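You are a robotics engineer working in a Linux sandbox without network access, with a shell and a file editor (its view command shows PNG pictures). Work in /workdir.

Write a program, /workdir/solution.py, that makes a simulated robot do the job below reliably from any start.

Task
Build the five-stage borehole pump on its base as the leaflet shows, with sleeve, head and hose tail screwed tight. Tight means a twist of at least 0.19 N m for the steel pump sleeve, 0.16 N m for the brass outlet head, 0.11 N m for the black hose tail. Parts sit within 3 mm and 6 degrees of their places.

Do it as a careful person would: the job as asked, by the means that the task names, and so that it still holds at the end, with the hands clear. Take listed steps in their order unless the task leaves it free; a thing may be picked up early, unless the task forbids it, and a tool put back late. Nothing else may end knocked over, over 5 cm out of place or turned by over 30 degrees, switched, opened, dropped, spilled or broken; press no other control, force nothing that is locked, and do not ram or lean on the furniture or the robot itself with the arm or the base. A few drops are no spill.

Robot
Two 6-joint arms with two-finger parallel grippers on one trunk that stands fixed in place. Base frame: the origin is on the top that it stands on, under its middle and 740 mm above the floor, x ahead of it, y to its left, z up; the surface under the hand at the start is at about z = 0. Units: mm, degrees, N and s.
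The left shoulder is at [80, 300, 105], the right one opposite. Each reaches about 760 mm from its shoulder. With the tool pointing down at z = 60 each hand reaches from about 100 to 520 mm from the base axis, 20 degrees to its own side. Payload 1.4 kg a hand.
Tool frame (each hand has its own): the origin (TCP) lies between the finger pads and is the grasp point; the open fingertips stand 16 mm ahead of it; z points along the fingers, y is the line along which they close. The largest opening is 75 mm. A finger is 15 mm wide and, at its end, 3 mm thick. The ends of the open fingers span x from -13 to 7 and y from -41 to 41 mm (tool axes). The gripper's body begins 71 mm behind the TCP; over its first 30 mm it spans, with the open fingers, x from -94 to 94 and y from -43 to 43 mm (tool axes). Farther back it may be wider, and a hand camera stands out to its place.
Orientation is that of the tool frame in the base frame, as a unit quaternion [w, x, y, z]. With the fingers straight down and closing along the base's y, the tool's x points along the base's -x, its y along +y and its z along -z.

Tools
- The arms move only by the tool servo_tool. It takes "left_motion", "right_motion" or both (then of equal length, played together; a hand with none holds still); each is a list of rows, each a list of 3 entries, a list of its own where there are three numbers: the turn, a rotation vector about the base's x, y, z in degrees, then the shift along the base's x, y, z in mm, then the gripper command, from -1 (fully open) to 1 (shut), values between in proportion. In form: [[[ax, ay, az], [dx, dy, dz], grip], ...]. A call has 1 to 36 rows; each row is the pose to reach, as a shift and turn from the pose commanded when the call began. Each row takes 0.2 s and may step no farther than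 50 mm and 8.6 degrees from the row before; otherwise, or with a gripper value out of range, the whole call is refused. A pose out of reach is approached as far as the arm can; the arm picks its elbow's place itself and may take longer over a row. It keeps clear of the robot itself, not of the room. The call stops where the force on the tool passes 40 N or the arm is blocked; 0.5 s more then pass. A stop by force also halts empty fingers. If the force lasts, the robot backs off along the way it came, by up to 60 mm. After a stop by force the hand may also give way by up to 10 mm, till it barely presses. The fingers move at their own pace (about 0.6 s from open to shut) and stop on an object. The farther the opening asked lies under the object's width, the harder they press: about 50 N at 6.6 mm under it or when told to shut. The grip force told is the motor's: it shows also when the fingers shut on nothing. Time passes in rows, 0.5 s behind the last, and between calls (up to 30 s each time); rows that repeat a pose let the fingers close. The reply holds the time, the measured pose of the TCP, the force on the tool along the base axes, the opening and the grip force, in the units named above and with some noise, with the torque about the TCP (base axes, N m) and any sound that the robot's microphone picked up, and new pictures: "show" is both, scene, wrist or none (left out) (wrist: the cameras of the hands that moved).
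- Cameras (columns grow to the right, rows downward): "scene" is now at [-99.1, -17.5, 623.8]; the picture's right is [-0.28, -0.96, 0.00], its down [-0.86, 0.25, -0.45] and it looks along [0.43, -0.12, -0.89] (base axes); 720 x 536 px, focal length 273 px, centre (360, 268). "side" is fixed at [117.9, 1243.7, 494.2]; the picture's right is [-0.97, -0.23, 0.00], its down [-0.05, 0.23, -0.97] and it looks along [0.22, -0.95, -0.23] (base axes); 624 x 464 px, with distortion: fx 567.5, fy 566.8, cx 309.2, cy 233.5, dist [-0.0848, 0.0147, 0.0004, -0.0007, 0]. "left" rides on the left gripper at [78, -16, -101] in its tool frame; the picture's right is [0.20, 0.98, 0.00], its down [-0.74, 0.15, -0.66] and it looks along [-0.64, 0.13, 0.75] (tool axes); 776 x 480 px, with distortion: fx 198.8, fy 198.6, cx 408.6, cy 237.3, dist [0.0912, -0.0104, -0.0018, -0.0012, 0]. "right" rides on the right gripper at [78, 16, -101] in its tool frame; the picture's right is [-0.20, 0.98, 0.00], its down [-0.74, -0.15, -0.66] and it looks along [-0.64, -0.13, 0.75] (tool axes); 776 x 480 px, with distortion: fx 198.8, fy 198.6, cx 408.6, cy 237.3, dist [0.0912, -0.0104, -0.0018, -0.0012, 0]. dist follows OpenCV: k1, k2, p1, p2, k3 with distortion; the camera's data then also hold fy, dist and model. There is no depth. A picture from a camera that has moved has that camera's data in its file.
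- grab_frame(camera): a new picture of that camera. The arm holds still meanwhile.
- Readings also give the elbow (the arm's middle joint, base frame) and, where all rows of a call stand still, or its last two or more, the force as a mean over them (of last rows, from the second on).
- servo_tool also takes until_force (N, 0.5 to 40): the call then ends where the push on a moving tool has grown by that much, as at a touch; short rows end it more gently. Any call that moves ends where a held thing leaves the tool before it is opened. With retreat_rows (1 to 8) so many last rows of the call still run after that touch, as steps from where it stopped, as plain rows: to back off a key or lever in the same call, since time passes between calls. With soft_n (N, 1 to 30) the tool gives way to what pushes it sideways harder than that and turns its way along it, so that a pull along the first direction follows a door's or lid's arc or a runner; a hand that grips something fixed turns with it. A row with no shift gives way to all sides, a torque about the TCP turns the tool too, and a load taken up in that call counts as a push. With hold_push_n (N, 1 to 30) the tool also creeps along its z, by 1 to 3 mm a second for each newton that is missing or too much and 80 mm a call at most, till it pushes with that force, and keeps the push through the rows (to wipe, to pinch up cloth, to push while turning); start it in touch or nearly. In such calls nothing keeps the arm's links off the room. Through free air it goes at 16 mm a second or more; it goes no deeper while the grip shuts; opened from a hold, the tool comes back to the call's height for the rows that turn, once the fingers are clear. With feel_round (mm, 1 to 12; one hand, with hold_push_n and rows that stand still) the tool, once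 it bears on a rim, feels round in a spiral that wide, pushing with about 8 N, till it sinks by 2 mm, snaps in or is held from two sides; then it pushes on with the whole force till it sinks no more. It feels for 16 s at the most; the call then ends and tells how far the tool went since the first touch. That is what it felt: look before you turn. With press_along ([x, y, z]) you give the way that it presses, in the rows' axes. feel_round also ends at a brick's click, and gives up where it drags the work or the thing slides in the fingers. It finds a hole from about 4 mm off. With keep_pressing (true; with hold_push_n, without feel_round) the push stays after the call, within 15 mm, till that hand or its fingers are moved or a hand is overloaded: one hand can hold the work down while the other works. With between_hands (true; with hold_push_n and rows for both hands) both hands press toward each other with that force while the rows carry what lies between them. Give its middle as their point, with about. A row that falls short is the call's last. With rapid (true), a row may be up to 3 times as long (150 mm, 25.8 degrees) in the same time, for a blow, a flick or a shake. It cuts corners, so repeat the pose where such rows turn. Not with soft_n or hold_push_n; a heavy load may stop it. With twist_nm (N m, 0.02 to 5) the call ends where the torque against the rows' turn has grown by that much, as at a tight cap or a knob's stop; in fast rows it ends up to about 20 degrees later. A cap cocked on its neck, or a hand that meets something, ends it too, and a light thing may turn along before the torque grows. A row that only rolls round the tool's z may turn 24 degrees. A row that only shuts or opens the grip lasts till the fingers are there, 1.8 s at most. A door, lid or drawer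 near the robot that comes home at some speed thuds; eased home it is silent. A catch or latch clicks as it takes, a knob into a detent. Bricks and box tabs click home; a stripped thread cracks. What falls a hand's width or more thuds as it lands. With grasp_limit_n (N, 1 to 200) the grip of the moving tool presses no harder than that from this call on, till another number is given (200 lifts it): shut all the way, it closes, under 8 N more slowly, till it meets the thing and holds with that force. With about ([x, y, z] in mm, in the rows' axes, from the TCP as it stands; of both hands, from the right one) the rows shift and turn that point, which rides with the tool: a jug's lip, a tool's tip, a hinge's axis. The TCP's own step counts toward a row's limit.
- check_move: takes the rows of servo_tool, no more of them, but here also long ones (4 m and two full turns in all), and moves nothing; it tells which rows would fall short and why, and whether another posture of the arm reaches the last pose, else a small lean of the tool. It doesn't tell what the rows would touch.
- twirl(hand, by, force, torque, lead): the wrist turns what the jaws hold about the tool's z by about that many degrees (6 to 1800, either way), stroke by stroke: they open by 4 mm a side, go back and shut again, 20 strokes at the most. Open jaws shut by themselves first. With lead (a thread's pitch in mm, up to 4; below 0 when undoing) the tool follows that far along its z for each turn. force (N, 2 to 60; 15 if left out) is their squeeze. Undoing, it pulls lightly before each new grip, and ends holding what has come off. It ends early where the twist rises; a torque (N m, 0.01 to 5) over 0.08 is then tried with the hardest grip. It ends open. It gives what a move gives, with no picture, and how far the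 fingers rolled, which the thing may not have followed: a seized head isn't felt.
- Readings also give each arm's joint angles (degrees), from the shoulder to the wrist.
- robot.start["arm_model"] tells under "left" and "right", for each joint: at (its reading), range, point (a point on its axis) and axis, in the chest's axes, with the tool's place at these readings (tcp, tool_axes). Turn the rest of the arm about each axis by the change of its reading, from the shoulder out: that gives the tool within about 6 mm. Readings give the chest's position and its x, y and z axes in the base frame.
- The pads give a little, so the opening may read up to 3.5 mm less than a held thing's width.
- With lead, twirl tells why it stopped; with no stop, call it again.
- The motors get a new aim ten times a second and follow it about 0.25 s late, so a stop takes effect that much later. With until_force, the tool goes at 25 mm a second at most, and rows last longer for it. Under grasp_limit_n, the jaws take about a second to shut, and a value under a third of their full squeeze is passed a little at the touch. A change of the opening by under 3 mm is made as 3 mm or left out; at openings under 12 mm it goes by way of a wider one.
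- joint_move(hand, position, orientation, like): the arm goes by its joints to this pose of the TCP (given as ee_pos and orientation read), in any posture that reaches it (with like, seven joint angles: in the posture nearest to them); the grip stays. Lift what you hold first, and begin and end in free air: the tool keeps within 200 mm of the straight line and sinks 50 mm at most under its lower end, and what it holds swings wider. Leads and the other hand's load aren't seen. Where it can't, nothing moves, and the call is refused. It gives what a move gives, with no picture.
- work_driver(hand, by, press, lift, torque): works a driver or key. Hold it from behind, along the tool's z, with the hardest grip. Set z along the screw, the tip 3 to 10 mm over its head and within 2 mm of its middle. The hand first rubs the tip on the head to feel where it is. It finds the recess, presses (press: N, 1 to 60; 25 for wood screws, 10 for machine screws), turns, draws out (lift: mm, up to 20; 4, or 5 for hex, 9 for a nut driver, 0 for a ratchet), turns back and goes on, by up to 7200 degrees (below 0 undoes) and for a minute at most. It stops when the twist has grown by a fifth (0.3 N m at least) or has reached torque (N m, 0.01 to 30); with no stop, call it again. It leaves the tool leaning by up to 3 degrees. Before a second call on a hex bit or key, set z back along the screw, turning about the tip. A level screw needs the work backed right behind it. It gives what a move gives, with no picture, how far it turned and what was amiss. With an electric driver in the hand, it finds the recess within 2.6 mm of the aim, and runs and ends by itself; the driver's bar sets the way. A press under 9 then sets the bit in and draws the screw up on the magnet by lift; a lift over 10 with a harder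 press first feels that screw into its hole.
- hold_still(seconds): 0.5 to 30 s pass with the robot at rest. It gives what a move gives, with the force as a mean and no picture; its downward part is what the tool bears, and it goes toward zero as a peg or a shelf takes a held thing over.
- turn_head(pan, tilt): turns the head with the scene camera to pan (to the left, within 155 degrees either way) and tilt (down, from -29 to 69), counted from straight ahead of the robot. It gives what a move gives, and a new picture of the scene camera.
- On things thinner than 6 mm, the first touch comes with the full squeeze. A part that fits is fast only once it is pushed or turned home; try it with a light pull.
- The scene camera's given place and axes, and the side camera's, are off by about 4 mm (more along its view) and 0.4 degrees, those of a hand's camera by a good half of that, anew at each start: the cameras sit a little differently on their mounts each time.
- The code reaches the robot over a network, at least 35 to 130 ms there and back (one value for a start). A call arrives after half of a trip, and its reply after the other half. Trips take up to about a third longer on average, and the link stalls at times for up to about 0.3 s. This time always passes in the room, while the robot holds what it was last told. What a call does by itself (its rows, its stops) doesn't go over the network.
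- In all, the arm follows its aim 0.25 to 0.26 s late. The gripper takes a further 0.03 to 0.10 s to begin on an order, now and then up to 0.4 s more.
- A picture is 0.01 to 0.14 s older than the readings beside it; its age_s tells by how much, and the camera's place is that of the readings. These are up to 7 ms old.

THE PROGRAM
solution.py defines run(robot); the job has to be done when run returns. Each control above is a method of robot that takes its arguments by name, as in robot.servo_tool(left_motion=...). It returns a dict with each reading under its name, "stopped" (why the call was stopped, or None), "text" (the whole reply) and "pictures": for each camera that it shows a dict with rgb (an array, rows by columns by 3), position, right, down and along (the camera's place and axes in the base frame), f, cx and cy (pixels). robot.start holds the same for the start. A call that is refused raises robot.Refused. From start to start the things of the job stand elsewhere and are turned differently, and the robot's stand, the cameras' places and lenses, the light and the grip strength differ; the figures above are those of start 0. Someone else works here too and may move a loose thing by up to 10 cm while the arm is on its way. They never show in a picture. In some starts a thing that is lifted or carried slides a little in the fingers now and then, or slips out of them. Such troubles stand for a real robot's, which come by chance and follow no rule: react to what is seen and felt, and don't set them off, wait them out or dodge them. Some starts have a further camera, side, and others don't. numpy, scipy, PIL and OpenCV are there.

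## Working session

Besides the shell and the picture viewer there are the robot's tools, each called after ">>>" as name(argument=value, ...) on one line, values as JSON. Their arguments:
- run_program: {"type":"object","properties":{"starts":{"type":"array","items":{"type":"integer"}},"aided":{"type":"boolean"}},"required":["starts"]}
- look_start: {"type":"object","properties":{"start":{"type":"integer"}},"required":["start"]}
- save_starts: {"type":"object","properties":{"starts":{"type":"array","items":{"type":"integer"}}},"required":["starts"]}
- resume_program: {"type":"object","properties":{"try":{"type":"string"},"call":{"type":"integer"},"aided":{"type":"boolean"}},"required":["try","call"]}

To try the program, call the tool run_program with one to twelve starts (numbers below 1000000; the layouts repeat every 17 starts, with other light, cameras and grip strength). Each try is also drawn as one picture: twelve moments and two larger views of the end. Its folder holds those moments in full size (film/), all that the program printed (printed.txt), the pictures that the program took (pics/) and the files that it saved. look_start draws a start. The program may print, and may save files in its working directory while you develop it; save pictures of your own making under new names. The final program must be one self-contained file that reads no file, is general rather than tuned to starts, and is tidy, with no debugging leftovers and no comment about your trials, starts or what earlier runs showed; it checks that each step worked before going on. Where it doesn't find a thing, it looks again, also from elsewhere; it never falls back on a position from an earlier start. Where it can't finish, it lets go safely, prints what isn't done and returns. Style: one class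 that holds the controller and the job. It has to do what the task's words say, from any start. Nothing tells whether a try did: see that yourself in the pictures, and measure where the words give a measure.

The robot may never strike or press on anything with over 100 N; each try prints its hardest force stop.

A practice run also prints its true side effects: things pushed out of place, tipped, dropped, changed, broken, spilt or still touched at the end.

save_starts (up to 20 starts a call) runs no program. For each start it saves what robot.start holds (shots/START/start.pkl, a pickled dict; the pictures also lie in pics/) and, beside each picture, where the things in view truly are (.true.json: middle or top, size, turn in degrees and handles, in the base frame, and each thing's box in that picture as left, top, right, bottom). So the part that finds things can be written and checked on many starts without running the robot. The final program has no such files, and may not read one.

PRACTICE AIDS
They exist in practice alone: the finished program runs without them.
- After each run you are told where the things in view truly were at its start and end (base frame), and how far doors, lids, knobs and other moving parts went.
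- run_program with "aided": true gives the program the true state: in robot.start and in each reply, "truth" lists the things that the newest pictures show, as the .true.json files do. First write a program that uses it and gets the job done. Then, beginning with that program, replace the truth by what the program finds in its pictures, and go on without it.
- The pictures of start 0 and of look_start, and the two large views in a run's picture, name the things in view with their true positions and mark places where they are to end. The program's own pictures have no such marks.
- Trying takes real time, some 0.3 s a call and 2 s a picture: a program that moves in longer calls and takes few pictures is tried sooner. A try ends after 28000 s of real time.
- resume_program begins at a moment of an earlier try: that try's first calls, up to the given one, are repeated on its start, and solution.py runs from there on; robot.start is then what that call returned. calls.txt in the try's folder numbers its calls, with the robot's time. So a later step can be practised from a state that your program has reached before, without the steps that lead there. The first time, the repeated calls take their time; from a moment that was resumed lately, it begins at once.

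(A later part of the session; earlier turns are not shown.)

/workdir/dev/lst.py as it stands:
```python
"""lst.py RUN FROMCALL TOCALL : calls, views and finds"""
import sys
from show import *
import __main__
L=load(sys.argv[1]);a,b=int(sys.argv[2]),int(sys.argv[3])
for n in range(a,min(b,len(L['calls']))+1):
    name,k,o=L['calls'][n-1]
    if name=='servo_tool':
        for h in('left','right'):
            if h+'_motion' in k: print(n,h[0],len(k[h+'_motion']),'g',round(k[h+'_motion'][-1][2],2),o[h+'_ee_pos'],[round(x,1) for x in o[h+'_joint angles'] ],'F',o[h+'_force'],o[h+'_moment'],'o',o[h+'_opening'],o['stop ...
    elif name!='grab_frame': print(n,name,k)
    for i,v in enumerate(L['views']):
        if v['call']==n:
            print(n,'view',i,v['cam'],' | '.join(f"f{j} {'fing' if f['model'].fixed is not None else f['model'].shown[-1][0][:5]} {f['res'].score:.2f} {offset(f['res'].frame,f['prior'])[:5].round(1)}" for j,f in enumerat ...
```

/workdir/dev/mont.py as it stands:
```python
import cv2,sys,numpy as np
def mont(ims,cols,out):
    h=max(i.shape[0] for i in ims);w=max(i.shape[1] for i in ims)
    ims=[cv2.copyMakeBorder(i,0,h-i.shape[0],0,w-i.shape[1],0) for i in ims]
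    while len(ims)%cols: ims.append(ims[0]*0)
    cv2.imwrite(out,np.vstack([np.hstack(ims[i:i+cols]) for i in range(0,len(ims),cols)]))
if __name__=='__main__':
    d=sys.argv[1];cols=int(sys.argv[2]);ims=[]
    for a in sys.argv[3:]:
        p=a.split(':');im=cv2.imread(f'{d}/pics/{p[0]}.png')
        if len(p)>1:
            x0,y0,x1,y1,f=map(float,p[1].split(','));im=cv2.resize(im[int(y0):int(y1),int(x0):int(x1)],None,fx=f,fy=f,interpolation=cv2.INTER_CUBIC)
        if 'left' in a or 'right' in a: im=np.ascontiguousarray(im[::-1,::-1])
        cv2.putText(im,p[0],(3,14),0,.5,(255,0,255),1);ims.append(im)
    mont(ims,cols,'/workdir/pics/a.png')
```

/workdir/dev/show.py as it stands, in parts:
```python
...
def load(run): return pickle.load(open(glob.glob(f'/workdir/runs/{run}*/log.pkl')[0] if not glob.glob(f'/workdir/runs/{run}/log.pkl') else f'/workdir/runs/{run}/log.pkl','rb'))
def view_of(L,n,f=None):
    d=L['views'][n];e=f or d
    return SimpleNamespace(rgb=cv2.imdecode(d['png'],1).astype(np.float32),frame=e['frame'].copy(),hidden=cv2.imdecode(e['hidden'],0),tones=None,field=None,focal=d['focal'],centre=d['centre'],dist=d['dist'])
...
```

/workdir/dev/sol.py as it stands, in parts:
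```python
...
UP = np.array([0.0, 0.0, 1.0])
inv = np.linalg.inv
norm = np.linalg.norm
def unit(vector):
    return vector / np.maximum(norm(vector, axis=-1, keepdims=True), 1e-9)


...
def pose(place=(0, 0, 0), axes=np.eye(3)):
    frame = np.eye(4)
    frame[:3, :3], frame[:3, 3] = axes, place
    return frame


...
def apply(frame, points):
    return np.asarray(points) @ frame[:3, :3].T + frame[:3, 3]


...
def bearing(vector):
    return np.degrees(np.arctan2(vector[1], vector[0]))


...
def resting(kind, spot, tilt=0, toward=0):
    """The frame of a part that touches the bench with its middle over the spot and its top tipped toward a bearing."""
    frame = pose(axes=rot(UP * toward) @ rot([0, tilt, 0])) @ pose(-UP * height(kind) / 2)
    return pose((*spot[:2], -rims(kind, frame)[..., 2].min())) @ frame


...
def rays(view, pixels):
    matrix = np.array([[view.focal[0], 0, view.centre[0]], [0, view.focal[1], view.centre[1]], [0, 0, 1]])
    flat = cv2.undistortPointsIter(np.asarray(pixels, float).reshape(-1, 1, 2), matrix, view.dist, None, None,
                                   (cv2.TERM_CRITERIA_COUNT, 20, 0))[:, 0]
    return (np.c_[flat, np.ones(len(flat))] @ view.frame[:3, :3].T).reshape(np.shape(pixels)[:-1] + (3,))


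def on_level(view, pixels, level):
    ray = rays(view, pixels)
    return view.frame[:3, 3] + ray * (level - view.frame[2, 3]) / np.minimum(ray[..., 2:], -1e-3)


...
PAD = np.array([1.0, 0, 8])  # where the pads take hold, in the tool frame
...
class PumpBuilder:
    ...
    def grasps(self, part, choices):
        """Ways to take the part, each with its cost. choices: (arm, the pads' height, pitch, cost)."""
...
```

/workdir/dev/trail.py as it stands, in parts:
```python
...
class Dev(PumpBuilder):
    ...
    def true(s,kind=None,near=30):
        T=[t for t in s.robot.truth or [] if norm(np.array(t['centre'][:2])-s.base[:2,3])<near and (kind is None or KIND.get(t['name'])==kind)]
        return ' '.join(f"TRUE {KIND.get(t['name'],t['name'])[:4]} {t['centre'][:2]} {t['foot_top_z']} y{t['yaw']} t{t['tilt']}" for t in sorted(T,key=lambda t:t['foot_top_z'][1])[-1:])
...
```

View /workdir/runs/036_start381/film.png

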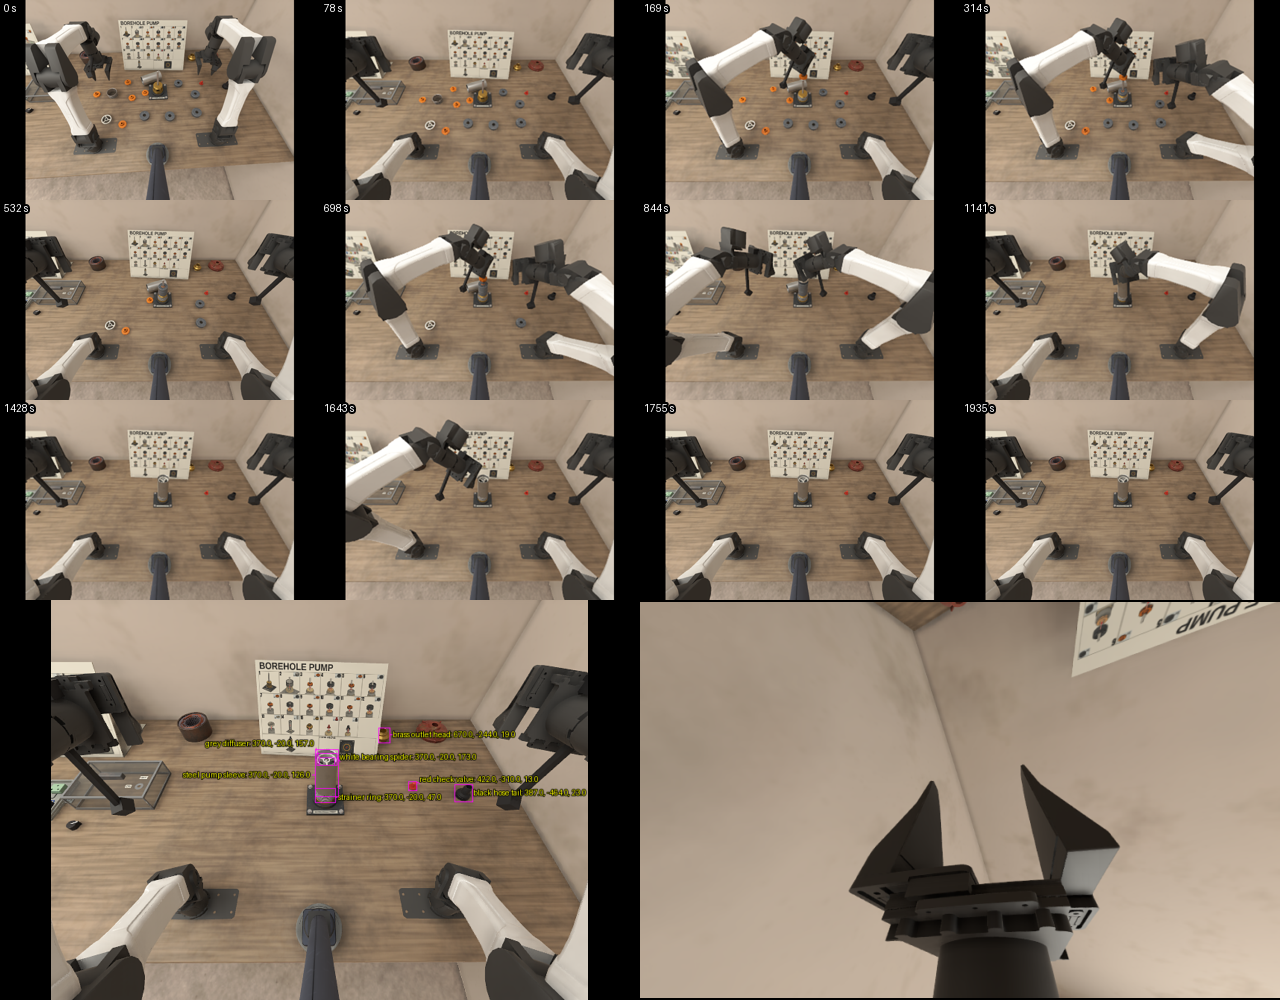

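```bash
cd /workdir/dev; export OMP_NUM_THREADS=1; python3 lst.py 036_start381 536 556 | cut -c1-210; python3 show.py 036_start381 2 480 w153 w154 w155 w175; python3 - <<'EOF'
import pickle,glob
from show import *
st,n=pickle.load(open(glob.glob('/workdir/runs/036_start381/state_535_*')[0],'rb'))
print(np.array([f for f in st['furniture'] if f[3]==50 and f[1]<0])[:,:2].round().tolist())
import json
for f in glob.glob(f'/workdir/shots/7/pics/*scene*.true.json'):
    print([(t) for t in json.load(open(f))['things'] if not any(k in t['name'] for k in('valve','head','tail','sleeve','impel','diff','spid','strain'))])
EOF
```

```text
536 r 19 g -1.0 [264.2, -354.4, 359.0] [-13.7, -44.8, 0.0, 99.9, 54.8, 91.5, 0.1] F [0.8, 0.3, 0.6] [-0.01, 0.04, 0.03] o 74.4 
537 view 152 scene 
538 r 18 g -1.0 [677.8, -293.4, 71.6] [-6.0, 56.9, 0.0, 43.0, 39.1, 56.3, -34.9] F [-3.7, 0.3, -0.7] [-0.03, 0.04, -0.01] o 74.4 
539 view 153 right f217 head 0.61 [-4.5  2.   1.6 -0.6 -0.5]
540 r 4 g -1.0 [672.8, -294.6, 76.4] [-6.1, 54.4, 0.0, 46.6, 37.9, 56.6, -35.6] F [2.8, 0.4, 0.1] [0.01, 0.01, -0.02] o 74.4 
541 view 154 right f218 head 0.63 [ 0.4 -1.4  1.5 -0.1 -0.1]
542 r 5 g -1.0 [671.8, -295.2, 33.3] [-6.1, 54.8, 0.0, 55.5, 28.8, 56.7, -35.5] F [0.1, 0.7, 1.1] [0.03, 0.04, 0.0] o 74.4 
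543 r 3 g -1.0 [671.7, -295.2, 27.4] [-6.1, 54.7, 0.0, 57.1, 27.0, 56.7, -35.5] F [2.2, -0.2, 0.5] [0.01, 0.04, -0.01] o 74.4 
544 r 3 g 1.0 [672.1, -295.3, 27.8] [-6.1, 54.7, 0.0, 57.1, 26.9, 56.7, -35.5] F [0.7, 0.2, 1.2] [-0.07, -0.06, -0.01] o 59.2 
545 r 5 g 1.0 [674.0, -296.3, 46.2] [-6.2, 54.5, 0.0, 53.5, 30.6, 56.7, -35.6] F [-0.8, -0.5, -3.9] [0.01, -0.01, 0.0] o 59.2 
546 r 4 g 1.0 [686.5, -297.5, 115.0] [-6.2, 52.2, 0.0, 45.2, 35.1, 56.7, -35.6] F [1.6, 0.2, -0.8] [0.02, -0.04, -0.01] o 0.0 stopped in row 4 (right hand): the held thing left the tool; the commanded pose is n
547 l 5 g -1.0 [259.3, 352.6, 363.8] [-14.2, -45.1, 0.0, 98.6, 56.0, 91.0, 0.8] F [-0.5, -0.2, -0.8] [0.04, 0.0, 0.03] o 74.6 
548 r 5 g -1.0 [676.9, -297.4, 86.3] [-6.1, 54.2, 0.0, 45.2, 38.1, 57.2, -35.5] F [-2.4, 0.4, -0.5] [-0.02, 0.0, 0.01] o 74.6 
549 r 18 g -1.0 [251.4, -361.2, 318.1] [-26.6, -47.8, 0.0, 106.7, 56.7, 78.8, -1.4] F [0.8, -0.4, 1.0] [-0.02, -0.03, -0.02] o 74.6 
550 r 4 g -1.0 [258.8, -351.3, 351.6] [-14.5, -45.8, 0.0, 100.7, 56.1, 90.2, 1.1] F [-1.2, -0.4, -1.6] [0.02, -0.01, -0.02] o 74.6 
551 view 155 scene 
552 r 17 g -1.0 [454.1, -145.3, 194.6] [18.8, 26.7, 0.0, 55.5, 78.2, 73.4, -40.9] F [-2.5, -1.0, -2.2] [0.02, -0.01, -0.02] o 74.6 
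553 view 156 right 
554 r 17 g -1.0 [264.3, -354.5, 356.5] [-13.4, -44.5, 0.0, 99.8, 55.4, 92.1, 0.7] F [0.0, 0.1, 1.3] [-0.02, 0.04, -0.04] o 74.6 
555 l 17 g -1.0 [460.5, 102.1, 204.9] [22.3, 33.2, 0.0, 43.7, 81.3, 70.4, -36.4] F [-3.1, 1.4, -2.0] [-0.01, -0.01, -0.02] o 74.6 
556 view 157 left 
[[837.0, -290.0], [832.0, -270.0], [832.0, -308.0], [832.0, -327.0], [832.0, -346.0], [832.0, -365.0], [832.0, -384.0], [832.0, -403.0], [832.0, -423.0], [832.0, -442.0], [832.0, -461.0], [832.0, -480.0], [832.0, -499.0], [832.0, -518.0], [831.0, -537.0], [831.0, -557.0], [831.0, -576.0], [831.0, -595.0], [831.0, -614.0], [831.0, -633.0], [831.0, -652.0], [831.0, -671.0], [831.0, -690.0], [831.0, -710.0], [831.0, -729.0], [831.0, -748.0], [659.0, -226.0], [606.0, -1.0], [606.0, -18.0], [606.0, -35.0], [606.0, -51.0], [606.0, -68.0], [606.0, -85.0], [606.0, -101.0], [606.0, -118.0], [606.0, -135.0], [605.0, -151.0], [605.0, -168.0], [605.0, -185.0], [605.0, -201.0]]
[]
```

View /workdir/pics/a.png

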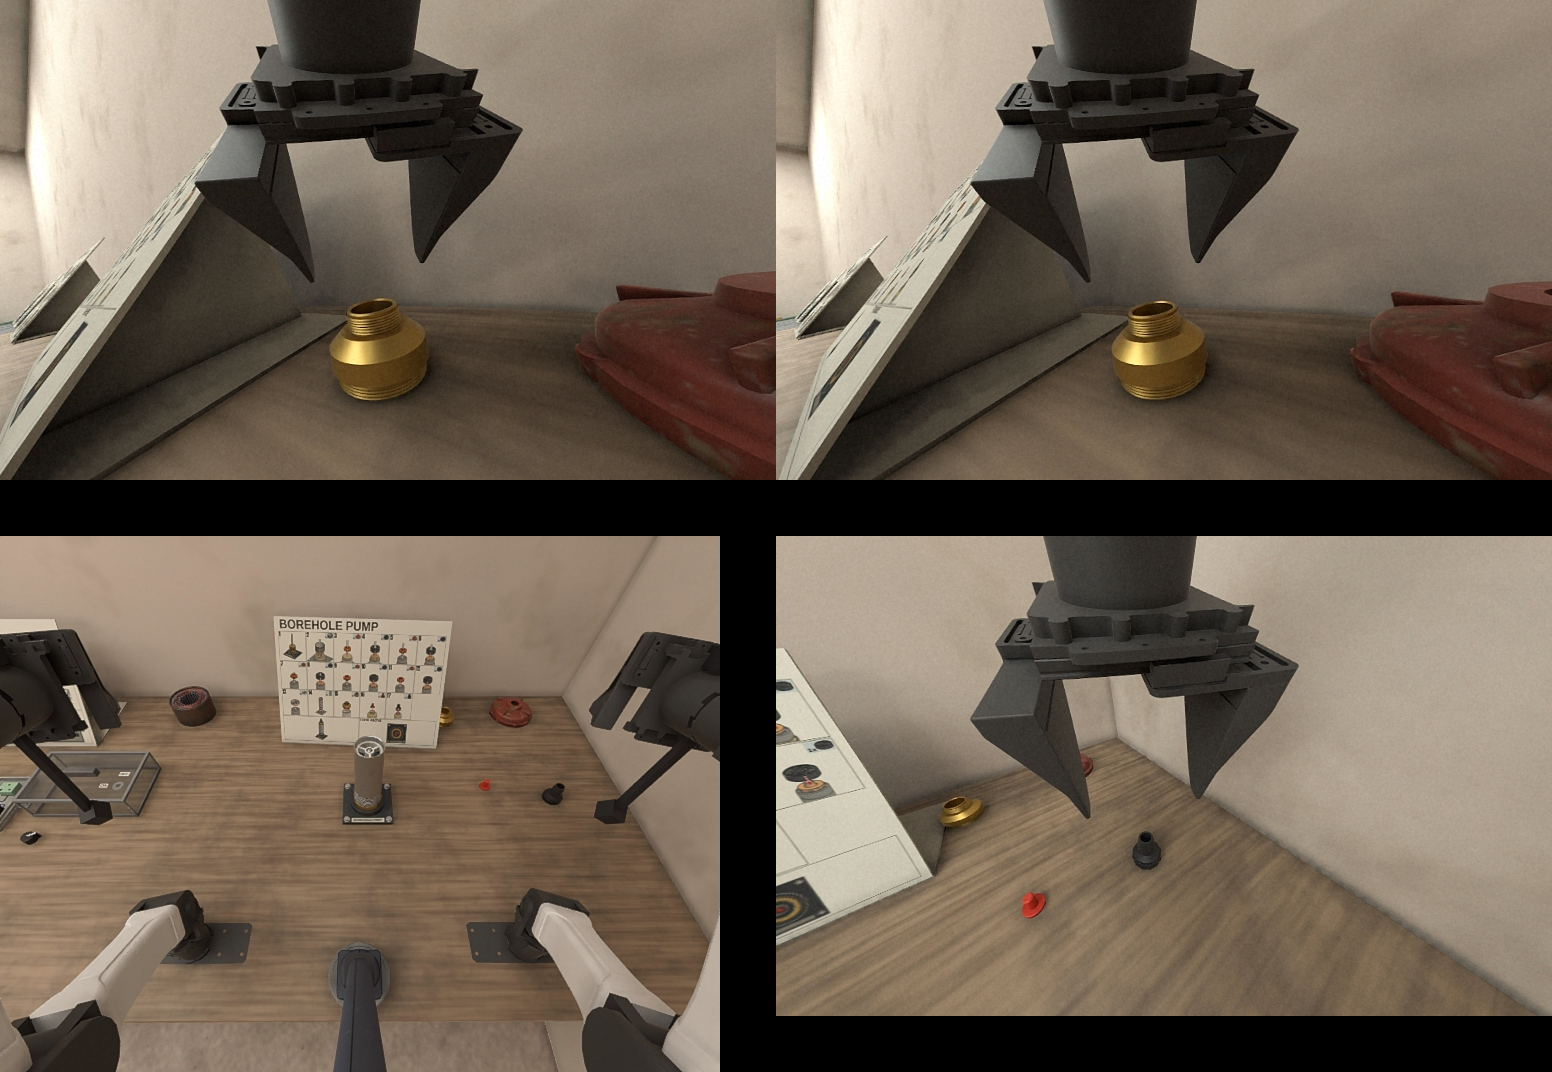

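```bash
cd /workdir/dev; export OMP_NUM_THREADS=1; cat > t75.py <<'EOF'
import glob,sys
from show import *
out={}
for run in sorted(glob.glob('/workdir/runs/03[046]_start*')):
    try: L=load(run.split('/')[-1])
    except Exception as e: continue
    last=None;rows=[]
    for f in L['finds']:
        m=f['model']
        if m.fixed is not None or norm(f['frame'][:3,3])>140 or len(m.shown)!=1 or f['slack'][1]!=0.3: continue
        kind,z=m.shown[0];call=L['views'][f['view']]['call']
        F=f['res'].frame@pose(UP*z);T=inv(F);p=apply(T,PAD);fw=unit(T[:3,2]*[1,1,0])
        pitch=np.degrees(np.arccos(-T[2,2]))
        if f['slack'][0]==2.5 and (last is None or last[0]!=kind or call-last[1]>8):
            out.setdefault(kind,[]).append((p[2],p@fw,pitch,f['res'].score,int(run[-3:]),call))
        last=kind,call
for k,v in out.items():
    v=np.array(v);print(k,len(v),'pads',np.percentile(v[:,0],[0,5,50,95,100]),'fwd',np.percentile(v[:,1],[0,5,50,95,100]))
print(np.array(out['head']).round(1))
EOF
python3 t75.py; grep -l "slipped" ../runs/*/out.txt; grep -B3 -h "slipped" ../runs/03*/out.txt | cut -c1-160
```

```text
strainer 36 pads [23.44 24.5  26.15 27.84 28.61] fwd [-8.1  -3.21 -0.3   1.08  2.64]
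impeller 192 pads [17.96 18.59 19.01 19.94 20.54] fwd [-3.4  -1.1   0.86  2.56  4.55]
diffuser 191 pads [11.11 12.11 13.53 15.   15.61] fwd [-2.87 -1.46  0.08  1.48  2.27]
spider 38 pads [ 4.46  9.99 10.65 12.49 12.74] fwd [-2.08 -0.77  0.24  2.1   7.7 ]
sleeve 64 pads [ 16.32  18.86  61.63  64.38 104.52] fwd [-2.53 -1.29  0.23  1.75  4.66]
head 63 pads [18.9  21.02 22.38 23.34 23.97] fwd [-3.92 -2.19 -0.49  0.92  1.13]
valve 36 pads [19.94 20.99 22.62 23.87 23.93] fwd [-3.07 -1.84  0.21  1.76  2.31]
tail 33 pads [30.08 31.63 33.26 34.27 34.73] fwd [-2.92 -1.99 -0.74  0.75  1.  ]
[[  22.1   -0.1   44.7    0.6  343.   667. ]
 [  22.7   -0.3   44.7    0.6  344.   568. ]
 [  21.3   -1.2   44.6    0.6  346.   596. ]
 [  22.9    0.4   44.1    0.6  346.   632. ]
 [  23.2   -1.6   53.     0.5  347.   568. ]
 [  22.6   -1.5   45.1    0.5  348.   598. ]
 [  22.5    0.3   44.4    0.6  348.   631. ]
 [  22.7    0.8   44.5    0.6  348.   897. ]
 [  21.2   -3.9   44.4    0.6  349.   558. ]
 [  22.4   -0.3   44.2    0.6  351.   609. ]
 [  23.3    0.3   45.7    0.6  352.   544. ]
 [  22.5    0.6   43.8    0.6  352.   581. ]
 [  20.4   -2.2   43.9    0.6  352.   856. ]
 [  22.2   -0.7   43.8    0.6  353.   649. ]
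 [  21.2   -0.1   43.7    0.6  354.   584. ]
 [  22.5   -1.4   43.9    0.6  355.   594. ]
 [  22.     0.2   43.4    0.6  355.   630. ]
 [  22.6    0.9   43.8    0.6  355.   925. ]
 [  22.5   -1.5   43.9    0.6  356.   591. ]
 [  22.    -0.2   44.     0.6  356.   624. ]
 [  21.7   -1.3   44.3    0.6  356.   862. ]
 [  21.4   -3.1   44.5    0.6  357.   552. ]
 [  21.3    0.3   44.9    0.6  357.   588. ]
 [  18.9   -1.3   43.2    0.6  357.   602. ]
 [  22.9   -0.    44.6    0.5  358.   565. ]
 [  22.8   -0.1   44.5    0.6  359.   600. ]
 [  22.2   -0.6   44.3    0.6  360.   586. ]
 [  21.9    1.1   44.5    0.5  362.   718. ]
 [  23.9   -0.6   45.4    0.5  363.   586. ]
 [  22.7    0.1   43.8    0.6  365.   574. ]
 [  21.5   -0.2   43.6    0.6  365.   610. ]
 [  22.8   -1.2   43.7    0.6  365.   856. ]
 [  21.1   -0.6   44.4    0.6  367.   613. ]
 [  22.4   -0.8   43.8    0.6  367.   652. ]
 [  22.7   -0.4   44.6    0.6  368.   628. ]
 [  21.6   -0.1   43.7    0.6  370.   676. ]
 [  22.    -1.4   44.1    0.6  372.   600. ]
 [  23.3   -1.3   44.4    0.6  372.  1548. ]
 [  23.3    1.1   44.     0.6  372.  1789. ]
 [  21.7   -1.2   43.8    0.6  373.   590. ]
 [  22.4   -0.5   44.1    0.6  373.   623. ]
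 [  21.2   -0.3   43.6    0.6  373.   866. ]
 [  22.9   -0.2   44.6    0.5  376.   596. ]
 [  21.3    0.5   44.4    0.6  378.   600. ]
 [  21.1   -1.8   44.2    0.6  379.   644. ]
 [  22.9   -0.9   44.3    0.6  379.   679. ]
 [  21.2   -1.2   43.9    0.6  379.   931. ]
 [  22.2   -0.8   44.     0.6  382.   623. ]
 [  23.3   -1.9   44.3    0.6  383.   586. ]
 [  23.6    0.7   45.     0.6  384.   571. ]
 [  22.5    0.2   44.6    0.6  384.   606. ]
 [  24.    -1.6   45.1    0.6  384.   860. ]
 [  22.     1.    44.5    0.6  386.   590. ]
 [  20.5   -1.1   43.5    0.6  386.   629. ]
 [  23.     0.2   44.2    0.6  386.   876. ]
 [  21.9    0.2   43.7    0.6  387.   590. ]
 [  22.4   -0.6   44.1    0.6  388.   595. ]
 [  21.2   -1.5   43.7    0.6  389.   592. ]
 [  21.     0.2   43.3    0.6  389.   625. ]
 [  22.7   -1.2   43.4    0.6  389.   880. ]
 [  21.7   -2.2   44.3    0.5  390.   584. ]
 [  22.6    0.6   44.2    0.5  390.   617. ]
 [  21.1   -2.1   44.2    0.5  390.   866. ]]
../runs/016_start10/out.txt
../runs/022_start15/out.txt
../runs/022_start4/out.txt
../runs/023_start5/out.txt
../runs/028_start102/out.txt
../runs/028_start115/out.txt
../runs/029_start115/out.txt
../runs/029_start201/out.txt
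../runs/029_start203/out.txt
../runs/030_start349/out.txt
../runs/034_start357/out.txt
../runs/034_start368/out.txt
../runs/036_start381/out.txt
[400 838s v146 f218] ===== 12 sleeve  
[403 849s v147 f218]  pick r h70 c37 sleeve [187.  -3.  30.] t90 b140 s1.56
   STOPPED 410 stopped in row 5 (right hand): the held thing left the tool; the commanded pose is now the measured one
[410 867s v148 f219] TROUBLE a part slipped out of the fingers
--
[564 1429s v176 f299]    sight l [  3.4  -5.2 187.7] tilt [-2.8  0.6] F [ 1.8 -0.3 -0.2] o 58.7 
[567 1433s v178 f303]    sight l [ -0.7   1.1 191.7] tilt [-0.1  0. ] F [-2.5 -0.7 -4.7] o 58.7 
   STOPPED 568 stopped in row 6 (left hand): the held thing left the tool; the commanded pose is now the measured one
[568 1437s v178 f303] TROUBLE a part slipped out of the fingers
--
[243 581s v80 f115] PICK FAILED 75.0 
[245 587s v81 f115]  pick r h40 c22 impeller [212. 151.   9.] t0 b0 s1.52
   STOPPED 256 stopped in row 4 (right hand): the held thing left the tool; the commanded pose is now the measured one
[256 617s v84 f118] TROUBLE a part slipped out of the fingers
--
[535 1157s v151 f216] ===== 13 head  
[537 1161s v152 f216]  pick r h52 c68 head [ 680. -296.   19.] t0 b0 s1.60
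   STOPPED 546 stopped in row 4 (right hand): the held thing left the tool; the commanded pose is now the measured one
[546 1179s v154 f218] TROUBLE a part slipped out of the fingers
```

```bash
cd /workdir/dev; export OMP_NUM_THREADS=1; cat > t76.py <<'EOF'
from show import *
L=load('036_start381')
v=view_of(L,155)
def px(x,y): return np.array([x,y-536.])
for n,p in (('BL',px(281,742+0)),('BR',px(436,748)),('TL',px(275,617)),('TR',px(452,622))):
    pass
# montage pixel -> picture pixel (scale 1)
P={'BL':(281,742-536),'BR':(436,748-536),'TL':(275,617-536),'TR':(452,622-536)}
C=v.frame[:3,3]
bl,br=on_level(v,np.array(P['BL'],float),0),on_level(v,np.array(P['BR'],float),0);print(bl,br,L['views'][155]['base'][:3,3])
for k,b in(('TL',bl),('TR',br)):
    r=rays(v,np.array(P[k],float));print(k,C+r*(b[1]-C[1])/r[1])
tl,tr=rays(v,np.array(P['TL'],float)),rays(v,np.array(P['TR'],float))
for x in (640,660,680,700,720):
    a,b=C+tl*(x-C[0])/tl[0],C+tr*(x-C[0])/tr[0];print(x,a,b,norm(a-b),norm(bl-br))
h=view_of(L,154);H,W=h.hidden.shape
for name,(x,y) in dict(plate_far=(1122-776,318),plate_near=(867-776,478),head=(1160-776,398)).items():
    print(name,on_level(h,np.array([W-1-x,H-1-y],float),0))
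h=view_of(L,175)
for name,(x,y) in dict(corner=(934-776,876-536),plate=(950-776,838-536),head=(962-776,826-536),valve=(1033-776,912-536)).items():
    print(name,on_level(h,np.array([W-1-x,H-1-y],float),0))
print(h.frame[:3,3])
EOF
python3 t76.py
```

```text
[588.11 219.97   0.  ] [ 563.64 -210.84    0.  ] [373.83 -18.13   0.01]
TL [805.61 219.97 234.95]
TR [ 682.27 -210.84  279.11]
640 [640.   179.11 309.18] [ 640.   -199.25  298.66] 378.50602524755607 431.5082645579264
660 [660.   184.04 300.21] [ 660.   -204.73  289.41] 388.9288815121177 431.5082645579264
680 [680.   188.98 291.25] [ 680.   -210.22  280.16] 399.3517377766794 431.5082645579264
700 [700.   193.91 282.29] [ 700.  -215.7  270.9] 409.77459404124096 431.5082645579264
720 [720.   198.85 273.32] [ 720.   -221.19  261.65] 420.1974503058026 431.5082645579264
plate_far [ 754.73 -198.67    0.  ]
plate_near [ 576.32 -199.94    0.  ]
head [ 657.  -304.4    0. ]
corner [ 546.22 -210.45    0.  ]
plate [ 613.66 -225.49    0.  ]
head [ 632.71 -240.85    0.  ]
valve [ 409.71 -307.83    0.  ]
[ 239.17 -364.46  285.01]
```

```bash
cd /workdir/dev; grep -A6 -B3 -h "slipped" ../runs/030_start349/out.txt ../runs/034_start368/out.txt ../runs/028_start102/out.txt ../runs/028_start115/out.txt ../runs/022_start4/out.txt ../runs/022_start15/out.txt | cut -c1-140
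```

```text
[400 838s v146 f218] ===== 12 sleeve  
[403 849s v147 f218]  pick r h70 c37 sleeve [187.  -3.  30.] t90 b140 s1.56
   STOPPED 410 stopped in row 5 (right hand): the held thing left the tool; the commanded pose is now the measured one
[410 867s v148 f219] TROUBLE a part slipped out of the fingers
[413 876s v148 f219] ===== 12 sleeve  
[414 876s v149 f219]  pick l h90 c40 sleeve [193.   4.  30.] t90 b140 s1.56
[416 884s v150 f223]   LOCATE sleeve [193.   4.  30.] t91 b136 s0.61 None
[434 935s v157 f234]   enter True calls 4 rim 177.3 l [ -0.9  -0.  161.2] tilt [0.6 0.1] F [-0.3 -0.6 -2.6] o 59.6
[441 946s v159 f238]   inspect [ 4.5  4.8 -1.  -0.8  0.4] 3.0 
[441 946s v159 f238] ===== 13 tighten  
--
[243 581s v80 f115] PICK FAILED 75.0 
[245 587s v81 f115]  pick r h40 c22 impeller [212. 151.   9.] t0 b0 s1.52
   STOPPED 256 stopped in row 4 (right hand): the held thing left the tool; the commanded pose is now the measured one
[256 617s v84 f118] TROUBLE a part slipped out of the fingers
[259 625s v84 f118] ===== 5 impeller  
[260 625s v85 f118]  pick l h40 c20 impeller [241. 133.   9.] t0 b0 s1.83
[262 641s v86 f122]   LOCATE impeller [245. 136.   8.] t0 b130 s0.84 None
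[278 674s v92 f132]   enter True calls 4 rim 177.3 l [ -0.6  -0.5 164.3] tilt [-0.1  0. ] F [ 1.9 -0.2  1. ] o 16.0
[286 685s v94 f136]   inspect [-0.2  0.1  0.5 -0.1 -0.3] 3.0 
[286 685s v94 f136] ===== 6 diffuser  
--
[413 768s v151 f239]   inspect [-0.5 -0.1  0.2 -0.3  0.4] 3.0 TRUE spid [371.0, -20.0] [167.0, 179.0] y-140.0 t0
[413 768s v151 f239] ===== 12 sleeve  
[416 777s v152 f239]  pick l h60 c38 sleeve [246. -20.  30.] t90 b20 s1.51
[422 793s v153 f240] TROUBLE a part slipped out of the fingers
[425 803s v153 f240] ===== 12 sleeve  
[426 803s v154 f240]  pick r h70 c39 sleeve [239.  -6.  30.] t90 b10 s1.43
[428 814s v155 f245]   LOCATE sleeve [246.  -6.  25.] t82 b16 s0.48
[428 814s v155 f245] GLIDE FAILED hover
[429 814s v156 f246]   LOCATE sleeve [247.  -5.  23.] t82 b16 s0.51
[429 814s v156 f246] GLIDE FAILED hover
--
[83 158s v33 f38]  pick l h40 c19 impeller [331. 420.   9.] t0 b0 s1.54
   STOPPED 94 stopped in row 10 (left hand): the held thing left the tool; the commanded pose is now the measured one
   HEARD 94 thud
[94 182s v36 f41] TROUBLE a part slipped out of the fingers
[97 189s v36 f41] ===== 1 impeller  
[98 189s v37 f41]  pick l h40 c19 impeller [321. 133.   9.] t0 b0 s1.66
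[100 200s v38 f45]   LOCATE impeller [319. 136.   8.] t1 b147 s0.77
[102 202s v39 f46]   LOCATE impeller [320. 138.   9.] t1 b152 s0.76
[124 229s v49 f64]   enter True calls 10 rim 177.3 l [  1.2  -0.8 166.1] tilt [-0.3  0.1] F [2.  0.3 1.5] o 16.0
[139 253s v51 f68]   inspect [ 0.1 -0.3  1.4 -0.9 -0.5] 3.0 TRUE impe [370.0, -20.0] [72.0, 91.0] y-89.0 t0
--
[851 1662s v248 f308]  SET DOWN spider [400. 170.   6.] t0 b0 s2.00
[853 1665s v249 f308]  pick l h15 c44 spider [403. 166.   6.] t0 b0 s1.65
   STOPPED 860 stopped in row 1 (left hand): the held thing left the tool; the commanded pose is now the measured one
[860 1680s v250 f309] TROUBLE a part slipped out of the fingers
[863 1688s v250 f309] ===== 9 impeller  
[864 1688s v251 f309]  pick l h5 c44 spider [400. 167.   6.] t0 b0 s1.67
[866 1696s v252 f313]   LOCATE spider [397. 170.   5.] t1 b-34 s0.84
[877 1716s v253 f314]  SET DOWN spider [420. 360.   6.] t0 b0 s2.00
[879 1720s v254 f314]  pick l h5 c44 spider [422. 352.   6.] t0 b0 s1.64
[881 1727s v255 f318]   LOCATE spider [419. 359.   4.] t2 b-27 s0.85
--
[1125 2214s v307 f397]  pick l h5 c44 spider [400. 167.   6.] t0 b0 s1.66
[1127 2222s v308 f401]   LOCATE spider [398. 172.   5.] t1 b-18 s0.87
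   STOPPED 1133 stopped in row 9 (left hand): the held thing left the tool; the commanded pose is now the measured one
[1133 2234s v308 f401] TROUBLE a part slipped out of the fingers
[1136 2241s v308 f401] ===== 9 impeller  
[1137 2241s v309 f401]  pick l h15 c45 spider [425. 263.   6.] t0 b0 s1.62
[1139 2249s v310 f405]   LOCATE spider [423. 267.   4.] t1 b-37 s0.86
[1150 2269s v311 f406]  SET DOWN spider [410. 400.   6.] t0 b0 s2.00
[1152 2272s v312 f406]  pick l h15 c45 spider [414. 391.   6.] t0 b0 s1.65
[1154 2279s v313 f410]   LOCATE spider [411. 399.   3.] t2 b-31 s0.87
[1156 2282s v314 f411]   LOCATE spider [411. 401.   3.] t2 b-29 s0.87
   STOPPED 1162 stopped in row 10 (left hand): the held thing left the tool; the commanded pose is now the measured one
[1162 2294s v314 f411] TROUBLE a part slipped out of the fingers
[1165 2301s v314 f411] ===== 9 impeller  
[1166 2301s v315 f411]  pick l h35 c44 spider [405. 183.   6.] t0 b0 s1.64
[1168 2309s v316 f415]   LOCATE spider [403. 186.   3.] t1 b-38 s0.86
[1170 2312s v317 f416]   LOCATE spider [404. 188.   4.] t1 b-38 s0.84
[1181 2330s v318 f417]  SET DOWN spider [420. 360.   6.] t0 b0 s2.00
[1183 2334s v319 f417]  pick l h5 c45 spider [425. 352.   6.] t0 b0 s1.62
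--
[1443 2871s v375 f508]   LOCATE spider [420. 361.   4.] t2 b-16 s0.88
[1445 2874s v376 f509]   LOCATE spider [420. 363.   3.] t1 b-28 s0.87
   STOPPED 1451 stopped in row 11 (left hand): the held thing left the tool; the commanded pose is now the measured one
[1451 2886s v376 f509] TROUBLE a part slipped out of the fingers
[1454 2894s v376 f509] ===== 9 impeller  
[1455 2894s v377 f509]  pick l h25 c45 spider [403. 163.   6.] t0 b0 s1.66
[1457 2902s v378 f513]   LOCATE spider [401. 167.   4.] t1 b-29 s0.86
[1468 2922s v379 f514]  SET DOWN spider [420. 360.   6.] t0 b0 s2.00
[1470 2925s v380 f514]  pick l h5 c45 spider [425. 352.   6.] t0 b0 s1.59
[1472 2932s v381 f518]   LOCATE spider [420. 358.   3.] t2 b-34 s0.86
[1474 2935s v382 f519]   LOCATE spider [419. 360.   3.] t2 b-29 s0.86
   STOPPED 1483 stopped in row 6 (left hand): the held thing left the tool; the commanded pose is now the measured one
[1483 2950s v383 f520] TROUBLE a part slipped out of the fingers
Not done: fit the impeller, fit the diffuser, fit the spider, fit the sleeve, fit the head, fit the valve, fit the tail (a part slipped out 
sim 2958 real 3346 cpu 729
--
[340 628s] kept 8
[343 638s] == pick impeller left 40 35 [582. 191.] up 1.38
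   STOPPED 352 stopped in row 4 (left hand): the held thing left the tool; the commanded pose is now the measured one
[352 654s] TROUBLE it slipped out of the fingers
[354 658s] == pick impeller left 40 28 [574. 203.] up 1.34
[370 683s]   sight True [-1.2 -5.3 -2.9] held [13.9  0.  23.1] -39.8
[373 688s]   sight True [-1.4 -4.5 -2.3] held [14.  -0.  22.9] -39.7
[374 694s]   enter True rim 177.3 l [ -0.6  -1.5 164.9] tilt [0.3 0.2] F [2.  0.3 2.5] [-0.01  0.02  0.01] o 15.8
[377 699s]   lower True 146.4 l [ -1.   -1.4 148.7] tilt [-0.8  0.6] F [ 1.2 -0.7  0.7] [ 0.01 -0.01  0.03] o 15.8
[381 703s] seated [-0.9  -0.38  0.69 -0.11 -0.9   0.  ]
--
[32 77s] [(6, array([ 0.3, -0.4,  0.4, -4.6,  3.9,  5.2])), (6, array([ 0. , -0.6,  0.4,  1.1, -0.4, -0.5]))]
[33 77s] == pick strainer right 44 23 [434. 143.] up 1.54
   STOPPED 47 stopped in row 4 (right hand): the held thing left the tool; the commanded pose is now the measured one
[47 101s] TROUBLE it slipped out of the fingers
[49 106s] == pick strainer right 44 23 [441. 146.] up 1.57
[67 138s]   sight True [-0.9  1.5 -0.3] held [19.9 -0.  26.2] -44.7
[71 148s]   lower True 82.4 r [ 0.3  0.4 82.2] tilt [ 0.  -0.1] F [ 0.5 -0.7  0.7] [0.01 0.04 0.02] o 58.6
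[74 149s]   sight True [-0.1  1.  -0.6] held [20.2  0.  25.9] -43.2
[77 152s]   sight True [-0.1  1.  -0.7] held [20.2 -0.  25.9] -43.3
[78 155s]   enter True rim 70.4 r [ 0.   0.5 59.4] tilt [ 0.5 -0. ] F [-5.   0.3  4. ] [ 0.02 -0.43  0.01] o 58.6
```

```bash
cd /workdir/dev; export OMP_NUM_THREADS=1; cat > t77.py <<'EOF'
import pickle,glob,sys,time,numpy as np
from show import *
st,n=pickle.load(open(glob.glob('/workdir/runs/036_start381/state_550_*')[0],'rb'))
d=PumpBuilder.__new__(PumpBuilder);d.__dict__.update(st)
old=d.furniture
tight=[(567+b,y,12,min((b+12)*2.45,280)) for y in np.arange(-199,185,16) for b in (12,30,48,66,84,102)]
for name,F in(('old',old),('tight',tight)):
  d.furniture=F
  for spot in [(673,-295),(670,-270),(670,-255),(670,-244),(620,-244),(580,-244),(535,-100),(535,0),(535,100),(620,224),(670,224),(670,250)]:
    p=SimpleNamespace(kind='head',frame=resting('head',spot),score=2);d.parts=[p]
    ch=[(a,22,pitch,0) for a in d.arms for pitch in (5,15,25,35,45,52,60)]
    w=d.grasps(p,ch);b=min(w,key=lambda w:w.cost,default=None)
    print(name,spot,len(w),b and (b.arm.name,round(b.cost),round(np.degrees(np.arccos(-b.grip[2,2]))),round(bearing(b.grip[:3,2]))),flush=True)
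EOF
python3 t77.py
```

```text
old (673, -295) 2 ('right', 53, 52, 30)
old (670, -270) 0 None
old (670, -255) 0 None
old (670, -244) 0 None
old (620, -244) 0 None
old (580, -244) 12 ('right', 21, 45, 40)
old (535, -100) 15 ('right', 14, 45, 20)
old (535, 0) 14 ('left', 16, 45, -30)
old (535, 100) 27 ('left', 14, 45, -20)
old (620, 224) 0 None
old (670, 224) 0 None
old (670, 250) 0 None
tight (673, -295) 11 ('right', 16, 52, 0)
tight (670, -270) 2 ('right', 42, 52, 50)
tight (670, -255) 0 None
tight (670, -244) 0 None
tight (620, -244) 2 ('right', 53, 52, 60)
tight (580, -244) 12 ('right', 25, 45, 60)
tight (535, -100) 13 ('right', 16, 45, 10)
tight (535, 0) 7 ('right', 41, 35, -10)
tight (535, 100) 21 ('left', 16, 45, -10)
tight (620, 224) 6 ('left', 26, 52, -60)
tight (670, 224) 0 None
tight (670, 250) 6 ('left', 26, 52, -40)
```

```bash
cd /workdir/dev; cat x20.py; ls -d ../runs/029*; for s in 200 201 202 203; do echo == $s; grep -E "DROP|RESULT|slipped|Not done|sim |=====|SET DOWN|TROUBLE" ../runs/029_start$s/out.txt | cut -c1-130 | sed 's/ v[0-9]* f[0-9]*\]/]/' | head -24; done
```

```text
def experiment(d):
    no=int(os.getcwd().split('start')[-1].split('_')[0])
    if not 200<=no<300: return d.build()
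    rng=np.random.default_rng(no);d.prepare()
    kinds=['impeller','diffuser','head','tail','valve','strainer','spider']
    for kind in [kinds[(k+2*no)%7] for k in range(7)]:
        d.keep();d.say('=====',kind)
        try:
            d.__dict__.pop('loose',None)
            arm=d.fetch(kind,SEATS[kind]);others=[middle(kind,p.frame) for p in d.loose(kind)];obstacles=d.obstacles(arm);goal=None
            for spot in islice(d.clear_spots(arm,d.arms),60):
                for _ in range(12):
                    axes=rot(UP*(bearing(spot-arm.points[0])+rng.uniform(-20,20)))@leaning(rng.uniform(75,100))@rot(UP*rng.choice([-1,1])*rng.uniform(90,112))
                    j=joints_for(arm,pose(spot+UP*95,axes),np.array([-bearing(spot-arm.points[0]),10,140,-40,90,0]))
                    if j is not None and d.room(arm,j,obstacles)>15: goal=j;break
                if goal is not None: break
            if goal is None: d.say('no place to drop');d.set_down(arm);continue
            d.travel(arm,goal);d.say(' DROP at',spot,tilt_of(d.part_at(arm)));d.let_go(arm);d.dropped.add(kind);d.park()
            d.loose=lambda k:[p for p in d.parts if p.kind==k and (k!=kind or all(norm(middle(k,p.frame)-o)>25 for o in others))]
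            d.survey();d.say(' lies',d.truly(kind,spot),[_part(p) for p in d.loose(kind)])
            arm=d.fetch(kind,SEATS[kind]);d.check_hold(arm,d.look(arm),2.5);d.say(' GOT',d.truly(kind,tool_at(arm)[:3,3]),d.part_at(arm)[:3,3],tilt_of(d.part_at(arm)))
            d.set_down(arm)
        except RuntimeError as e:
            d.say('TROUBLE',e);d.recover()
        d.__dict__.pop('loose',None);d.misses=[];d.failures=[]
../runs/029_start107
../runs/029_start112
../runs/029_start115
../runs/029_start117
../runs/029_start118
../runs/029_start200
../runs/029_start201
../runs/029_start202
../runs/029_start203
../runs/029_start8
== 200
[32 82s] ===== diffuser
[41 116s]  DROP at [420. 360.   0.] 84.87664418938346
[58 178s]  SET DOWN diffuser [440. 410.  27.] t90 b-69 s2.00
[74 229s]  SET DOWN diffuser [410. 270.  27.] t90 b-77 s2.00
[97 310s]  SET DOWN diffuser [430. 380.  10.] t0 b0 s2.00
[112 354s]  SET DOWN diffuser [420. 280.  27.] t90 b-88 s2.00
[152 542s] TROUBLE it can't be picked up
[155 552s] ===== head
[165 578s]  DROP at [ 420. -300.    0.] 90.91885686073685
[182 636s]  SET DOWN head [180. -30.  30.] t90 b146 s2.00
[205 751s]  SET DOWN head [ 310. -300.   19.] t0 b0 s2.00
[225 813s]  SET DOWN head [ 450. -280.   19.] t0 b0 s2.00
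[225 813s] ===== tail
[237 846s]  DROP at [310. 290.   0.] 100.49618888914479
[258 920s]  SET DOWN tail [430. 410.  23.] t0 b0 s2.00
[276 964s]  SET DOWN tail [170. -50.  23.] t0 b0 s2.00
[276 964s] ===== valve
[289 1000s]  DROP at [ 380. -460.    0.] 84.4384729469481
[327 1216s] TROUBLE it is nowhere to be seen
[329 1220s] ===== strainer
[338 1248s]  DROP at [440. 410.   0.] 85.334455274678
[356 1298s]  SET DOWN strainer [440. 410.  15.] t0 b0 s2.00
[356 1298s] ===== spider
[369 1339s]  DROP at [ 350. -380.    0.] 95.77690550448693
== 201
[32 83s] ===== tail
[43 110s]  DROP at [ 460. -260.    0.] 78.35608056193539
[60 169s]  SET DOWN tail [ 460. -260.   20.] t90 b86 s2.00
[80 251s]  SET DOWN tail [340. 130.  23.] t0 b0 s2.00
[98 297s]  SET DOWN tail [400. 430.  23.] t0 b0 s2.00
[98 297s] ===== valve
[110 337s]  DROP at [360. 120.   0.] 92.88593663090488
[132 404s]  SET DOWN valve [340. 160.  13.] t0 b0 s2.00
[132 404s] ===== strainer
[142 438s]  DROP at [ 480. -300.    0.] 85.30585893504548
[163 522s]  SET DOWN strainer [290. 440.  15.] t0 b0 s2.00
[181 569s]  SET DOWN strainer [450. 210.  15.] t0 b0 s2.00
[181 569s] ===== spider
[194 609s]  DROP at [ 470. -270.    0.] 90.84421397884435
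[212 669s]  SET DOWN spider [ 460. -430.    6.] t0 b0 s2.00
[212 669s] ===== impeller
[224 717s]  DROP at [ 480. -300.    0.] 81.72331738123908
[241 816s]  SET DOWN impeller [ 470. -320.   12.] t144 b177 s2.00
[267 897s]  SET DOWN impeller [ 470. -240.    9.] t0 b0 s2.00
[287 971s]  SET DOWN impeller [ 500. -160.    9.] t0 b0 s2.00
[287 971s] ===== diffuser
[301 1023s] TROUBLE a part slipped out of the fingers
[304 1031s] ===== head
[314 1072s]  DROP at [380. 330.   0.] 98.65752449893
== 202
[32 89s] ===== strainer
[43 116s]  DROP at [520. 240.   0.] 88.25434225701258
[62 173s]  SET DOWN strainer [220. -40.  15.] t0 b0 s2.00
[80 219s]  SET DOWN strainer [230.  90.  15.] t0 b0 s2.00
[80 219s] ===== spider
[90 252s]  DROP at [400. 170.   0.] 89.69452617535515
[115 335s]  SET DOWN spider [290. -20.   6.] t0 b0 s2.00
[115 335s] ===== impeller
[126 382s]  DROP at [400. 170.   0.] 93.55700663225812
[148 470s]  SET DOWN impeller [190. -60.   9.] t0 b0 s2.00
[148 470s] ===== diffuser
[159 513s]  DROP at [400. 170.   0.] 100.54615991238042
[178 612s]  SET DOWN diffuser [ 490. -450.   10.] t180 b-79 s2.00
[193 669s]  SET DOWN diffuser [380. 120.  27.] t90 b125 s2.00
[212 752s]  SET DOWN diffuser [170. 190.  10.] t0 b0 s2.00
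[228 809s]  SET DOWN diffuser [ 490. -450.   10.] t0 b0 s2.00
[228 809s] ===== head
[241 849s]  DROP at [400. 170.   0.] 97.94480289447847
[258 931s]  SET DOWN head [460.  80.  19.] t0 b0 s2.00
[281 1026s]  SET DOWN head [ 330. -440.   19.] t0 b0 s2.00
[281 1026s] ===== tail
[291 1062s]  DROP at [350.  80.   0.] 84.43414795933491
[310 1128s]  SET DOWN tail [400.  20.  20.] t90 b-100 s2.00
[326 1186s]  SET DOWN tail [350.  90.  23.] t0 b0 s2.00
== 203
[32 88s] ===== impeller
[41 134s]  DROP at [ 390. -450.    0.] 95.9450038330858
[97 368s]  SET DOWN impeller [ 390. -450.   12.] t144 b-174 s2.00
[112 436s]  SET DOWN impeller [ 470. -390.   12.] t144 b-162 s2.00
[129 504s]  SET DOWN impeller [ 390. -450.   12.] t144 b-174 s2.00
[146 579s]  SET DOWN impeller [220.  80.  12.] t144 b139 s2.00
[167 678s]  SET DOWN impeller [ 390. -450.   12.] t144 b-174 s2.00
[184 749s]  SET DOWN impeller [ 470. -390.   12.] t144 b-162 s2.00
[184 749s] TROUBLE it can't be picked up
[187 756s] ===== diffuser
[196 787s]  DROP at [340. 210.   0.] 82.85269405214599
[216 872s]  SET DOWN diffuser [ 370. -450.   10.] t180 b-106 s2.00
[231 926s] TROUBLE a part slipped out of the fingers
[234 937s] ===== head
[245 975s]  DROP at [240. 450.   0.] 102.7661465999158
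[266 1042s]  SET DOWN head [210. 160.  19.] t0 b0 s2.00
[287 1126s]  SET DOWN head [ 370. -450.   19.] t0 b0 s2.00
[287 1126s] ===== tail
[298 1164s]  DROP at [260. 450.   0.] 96.75720312864843
[406 1835s] TROUBLE it is nowhere to be seen
[408 1838s] ===== valve
[419 1867s]  DROP at [ 430. -250.    0.] 78.60155483476208
[436 1916s]  SET DOWN valve [ 260. -460.   13.] t0 b0 s2.00
[454 1955s]  SET DOWN valve [ 430. -250.   13.] t0 b0 s2.00
```

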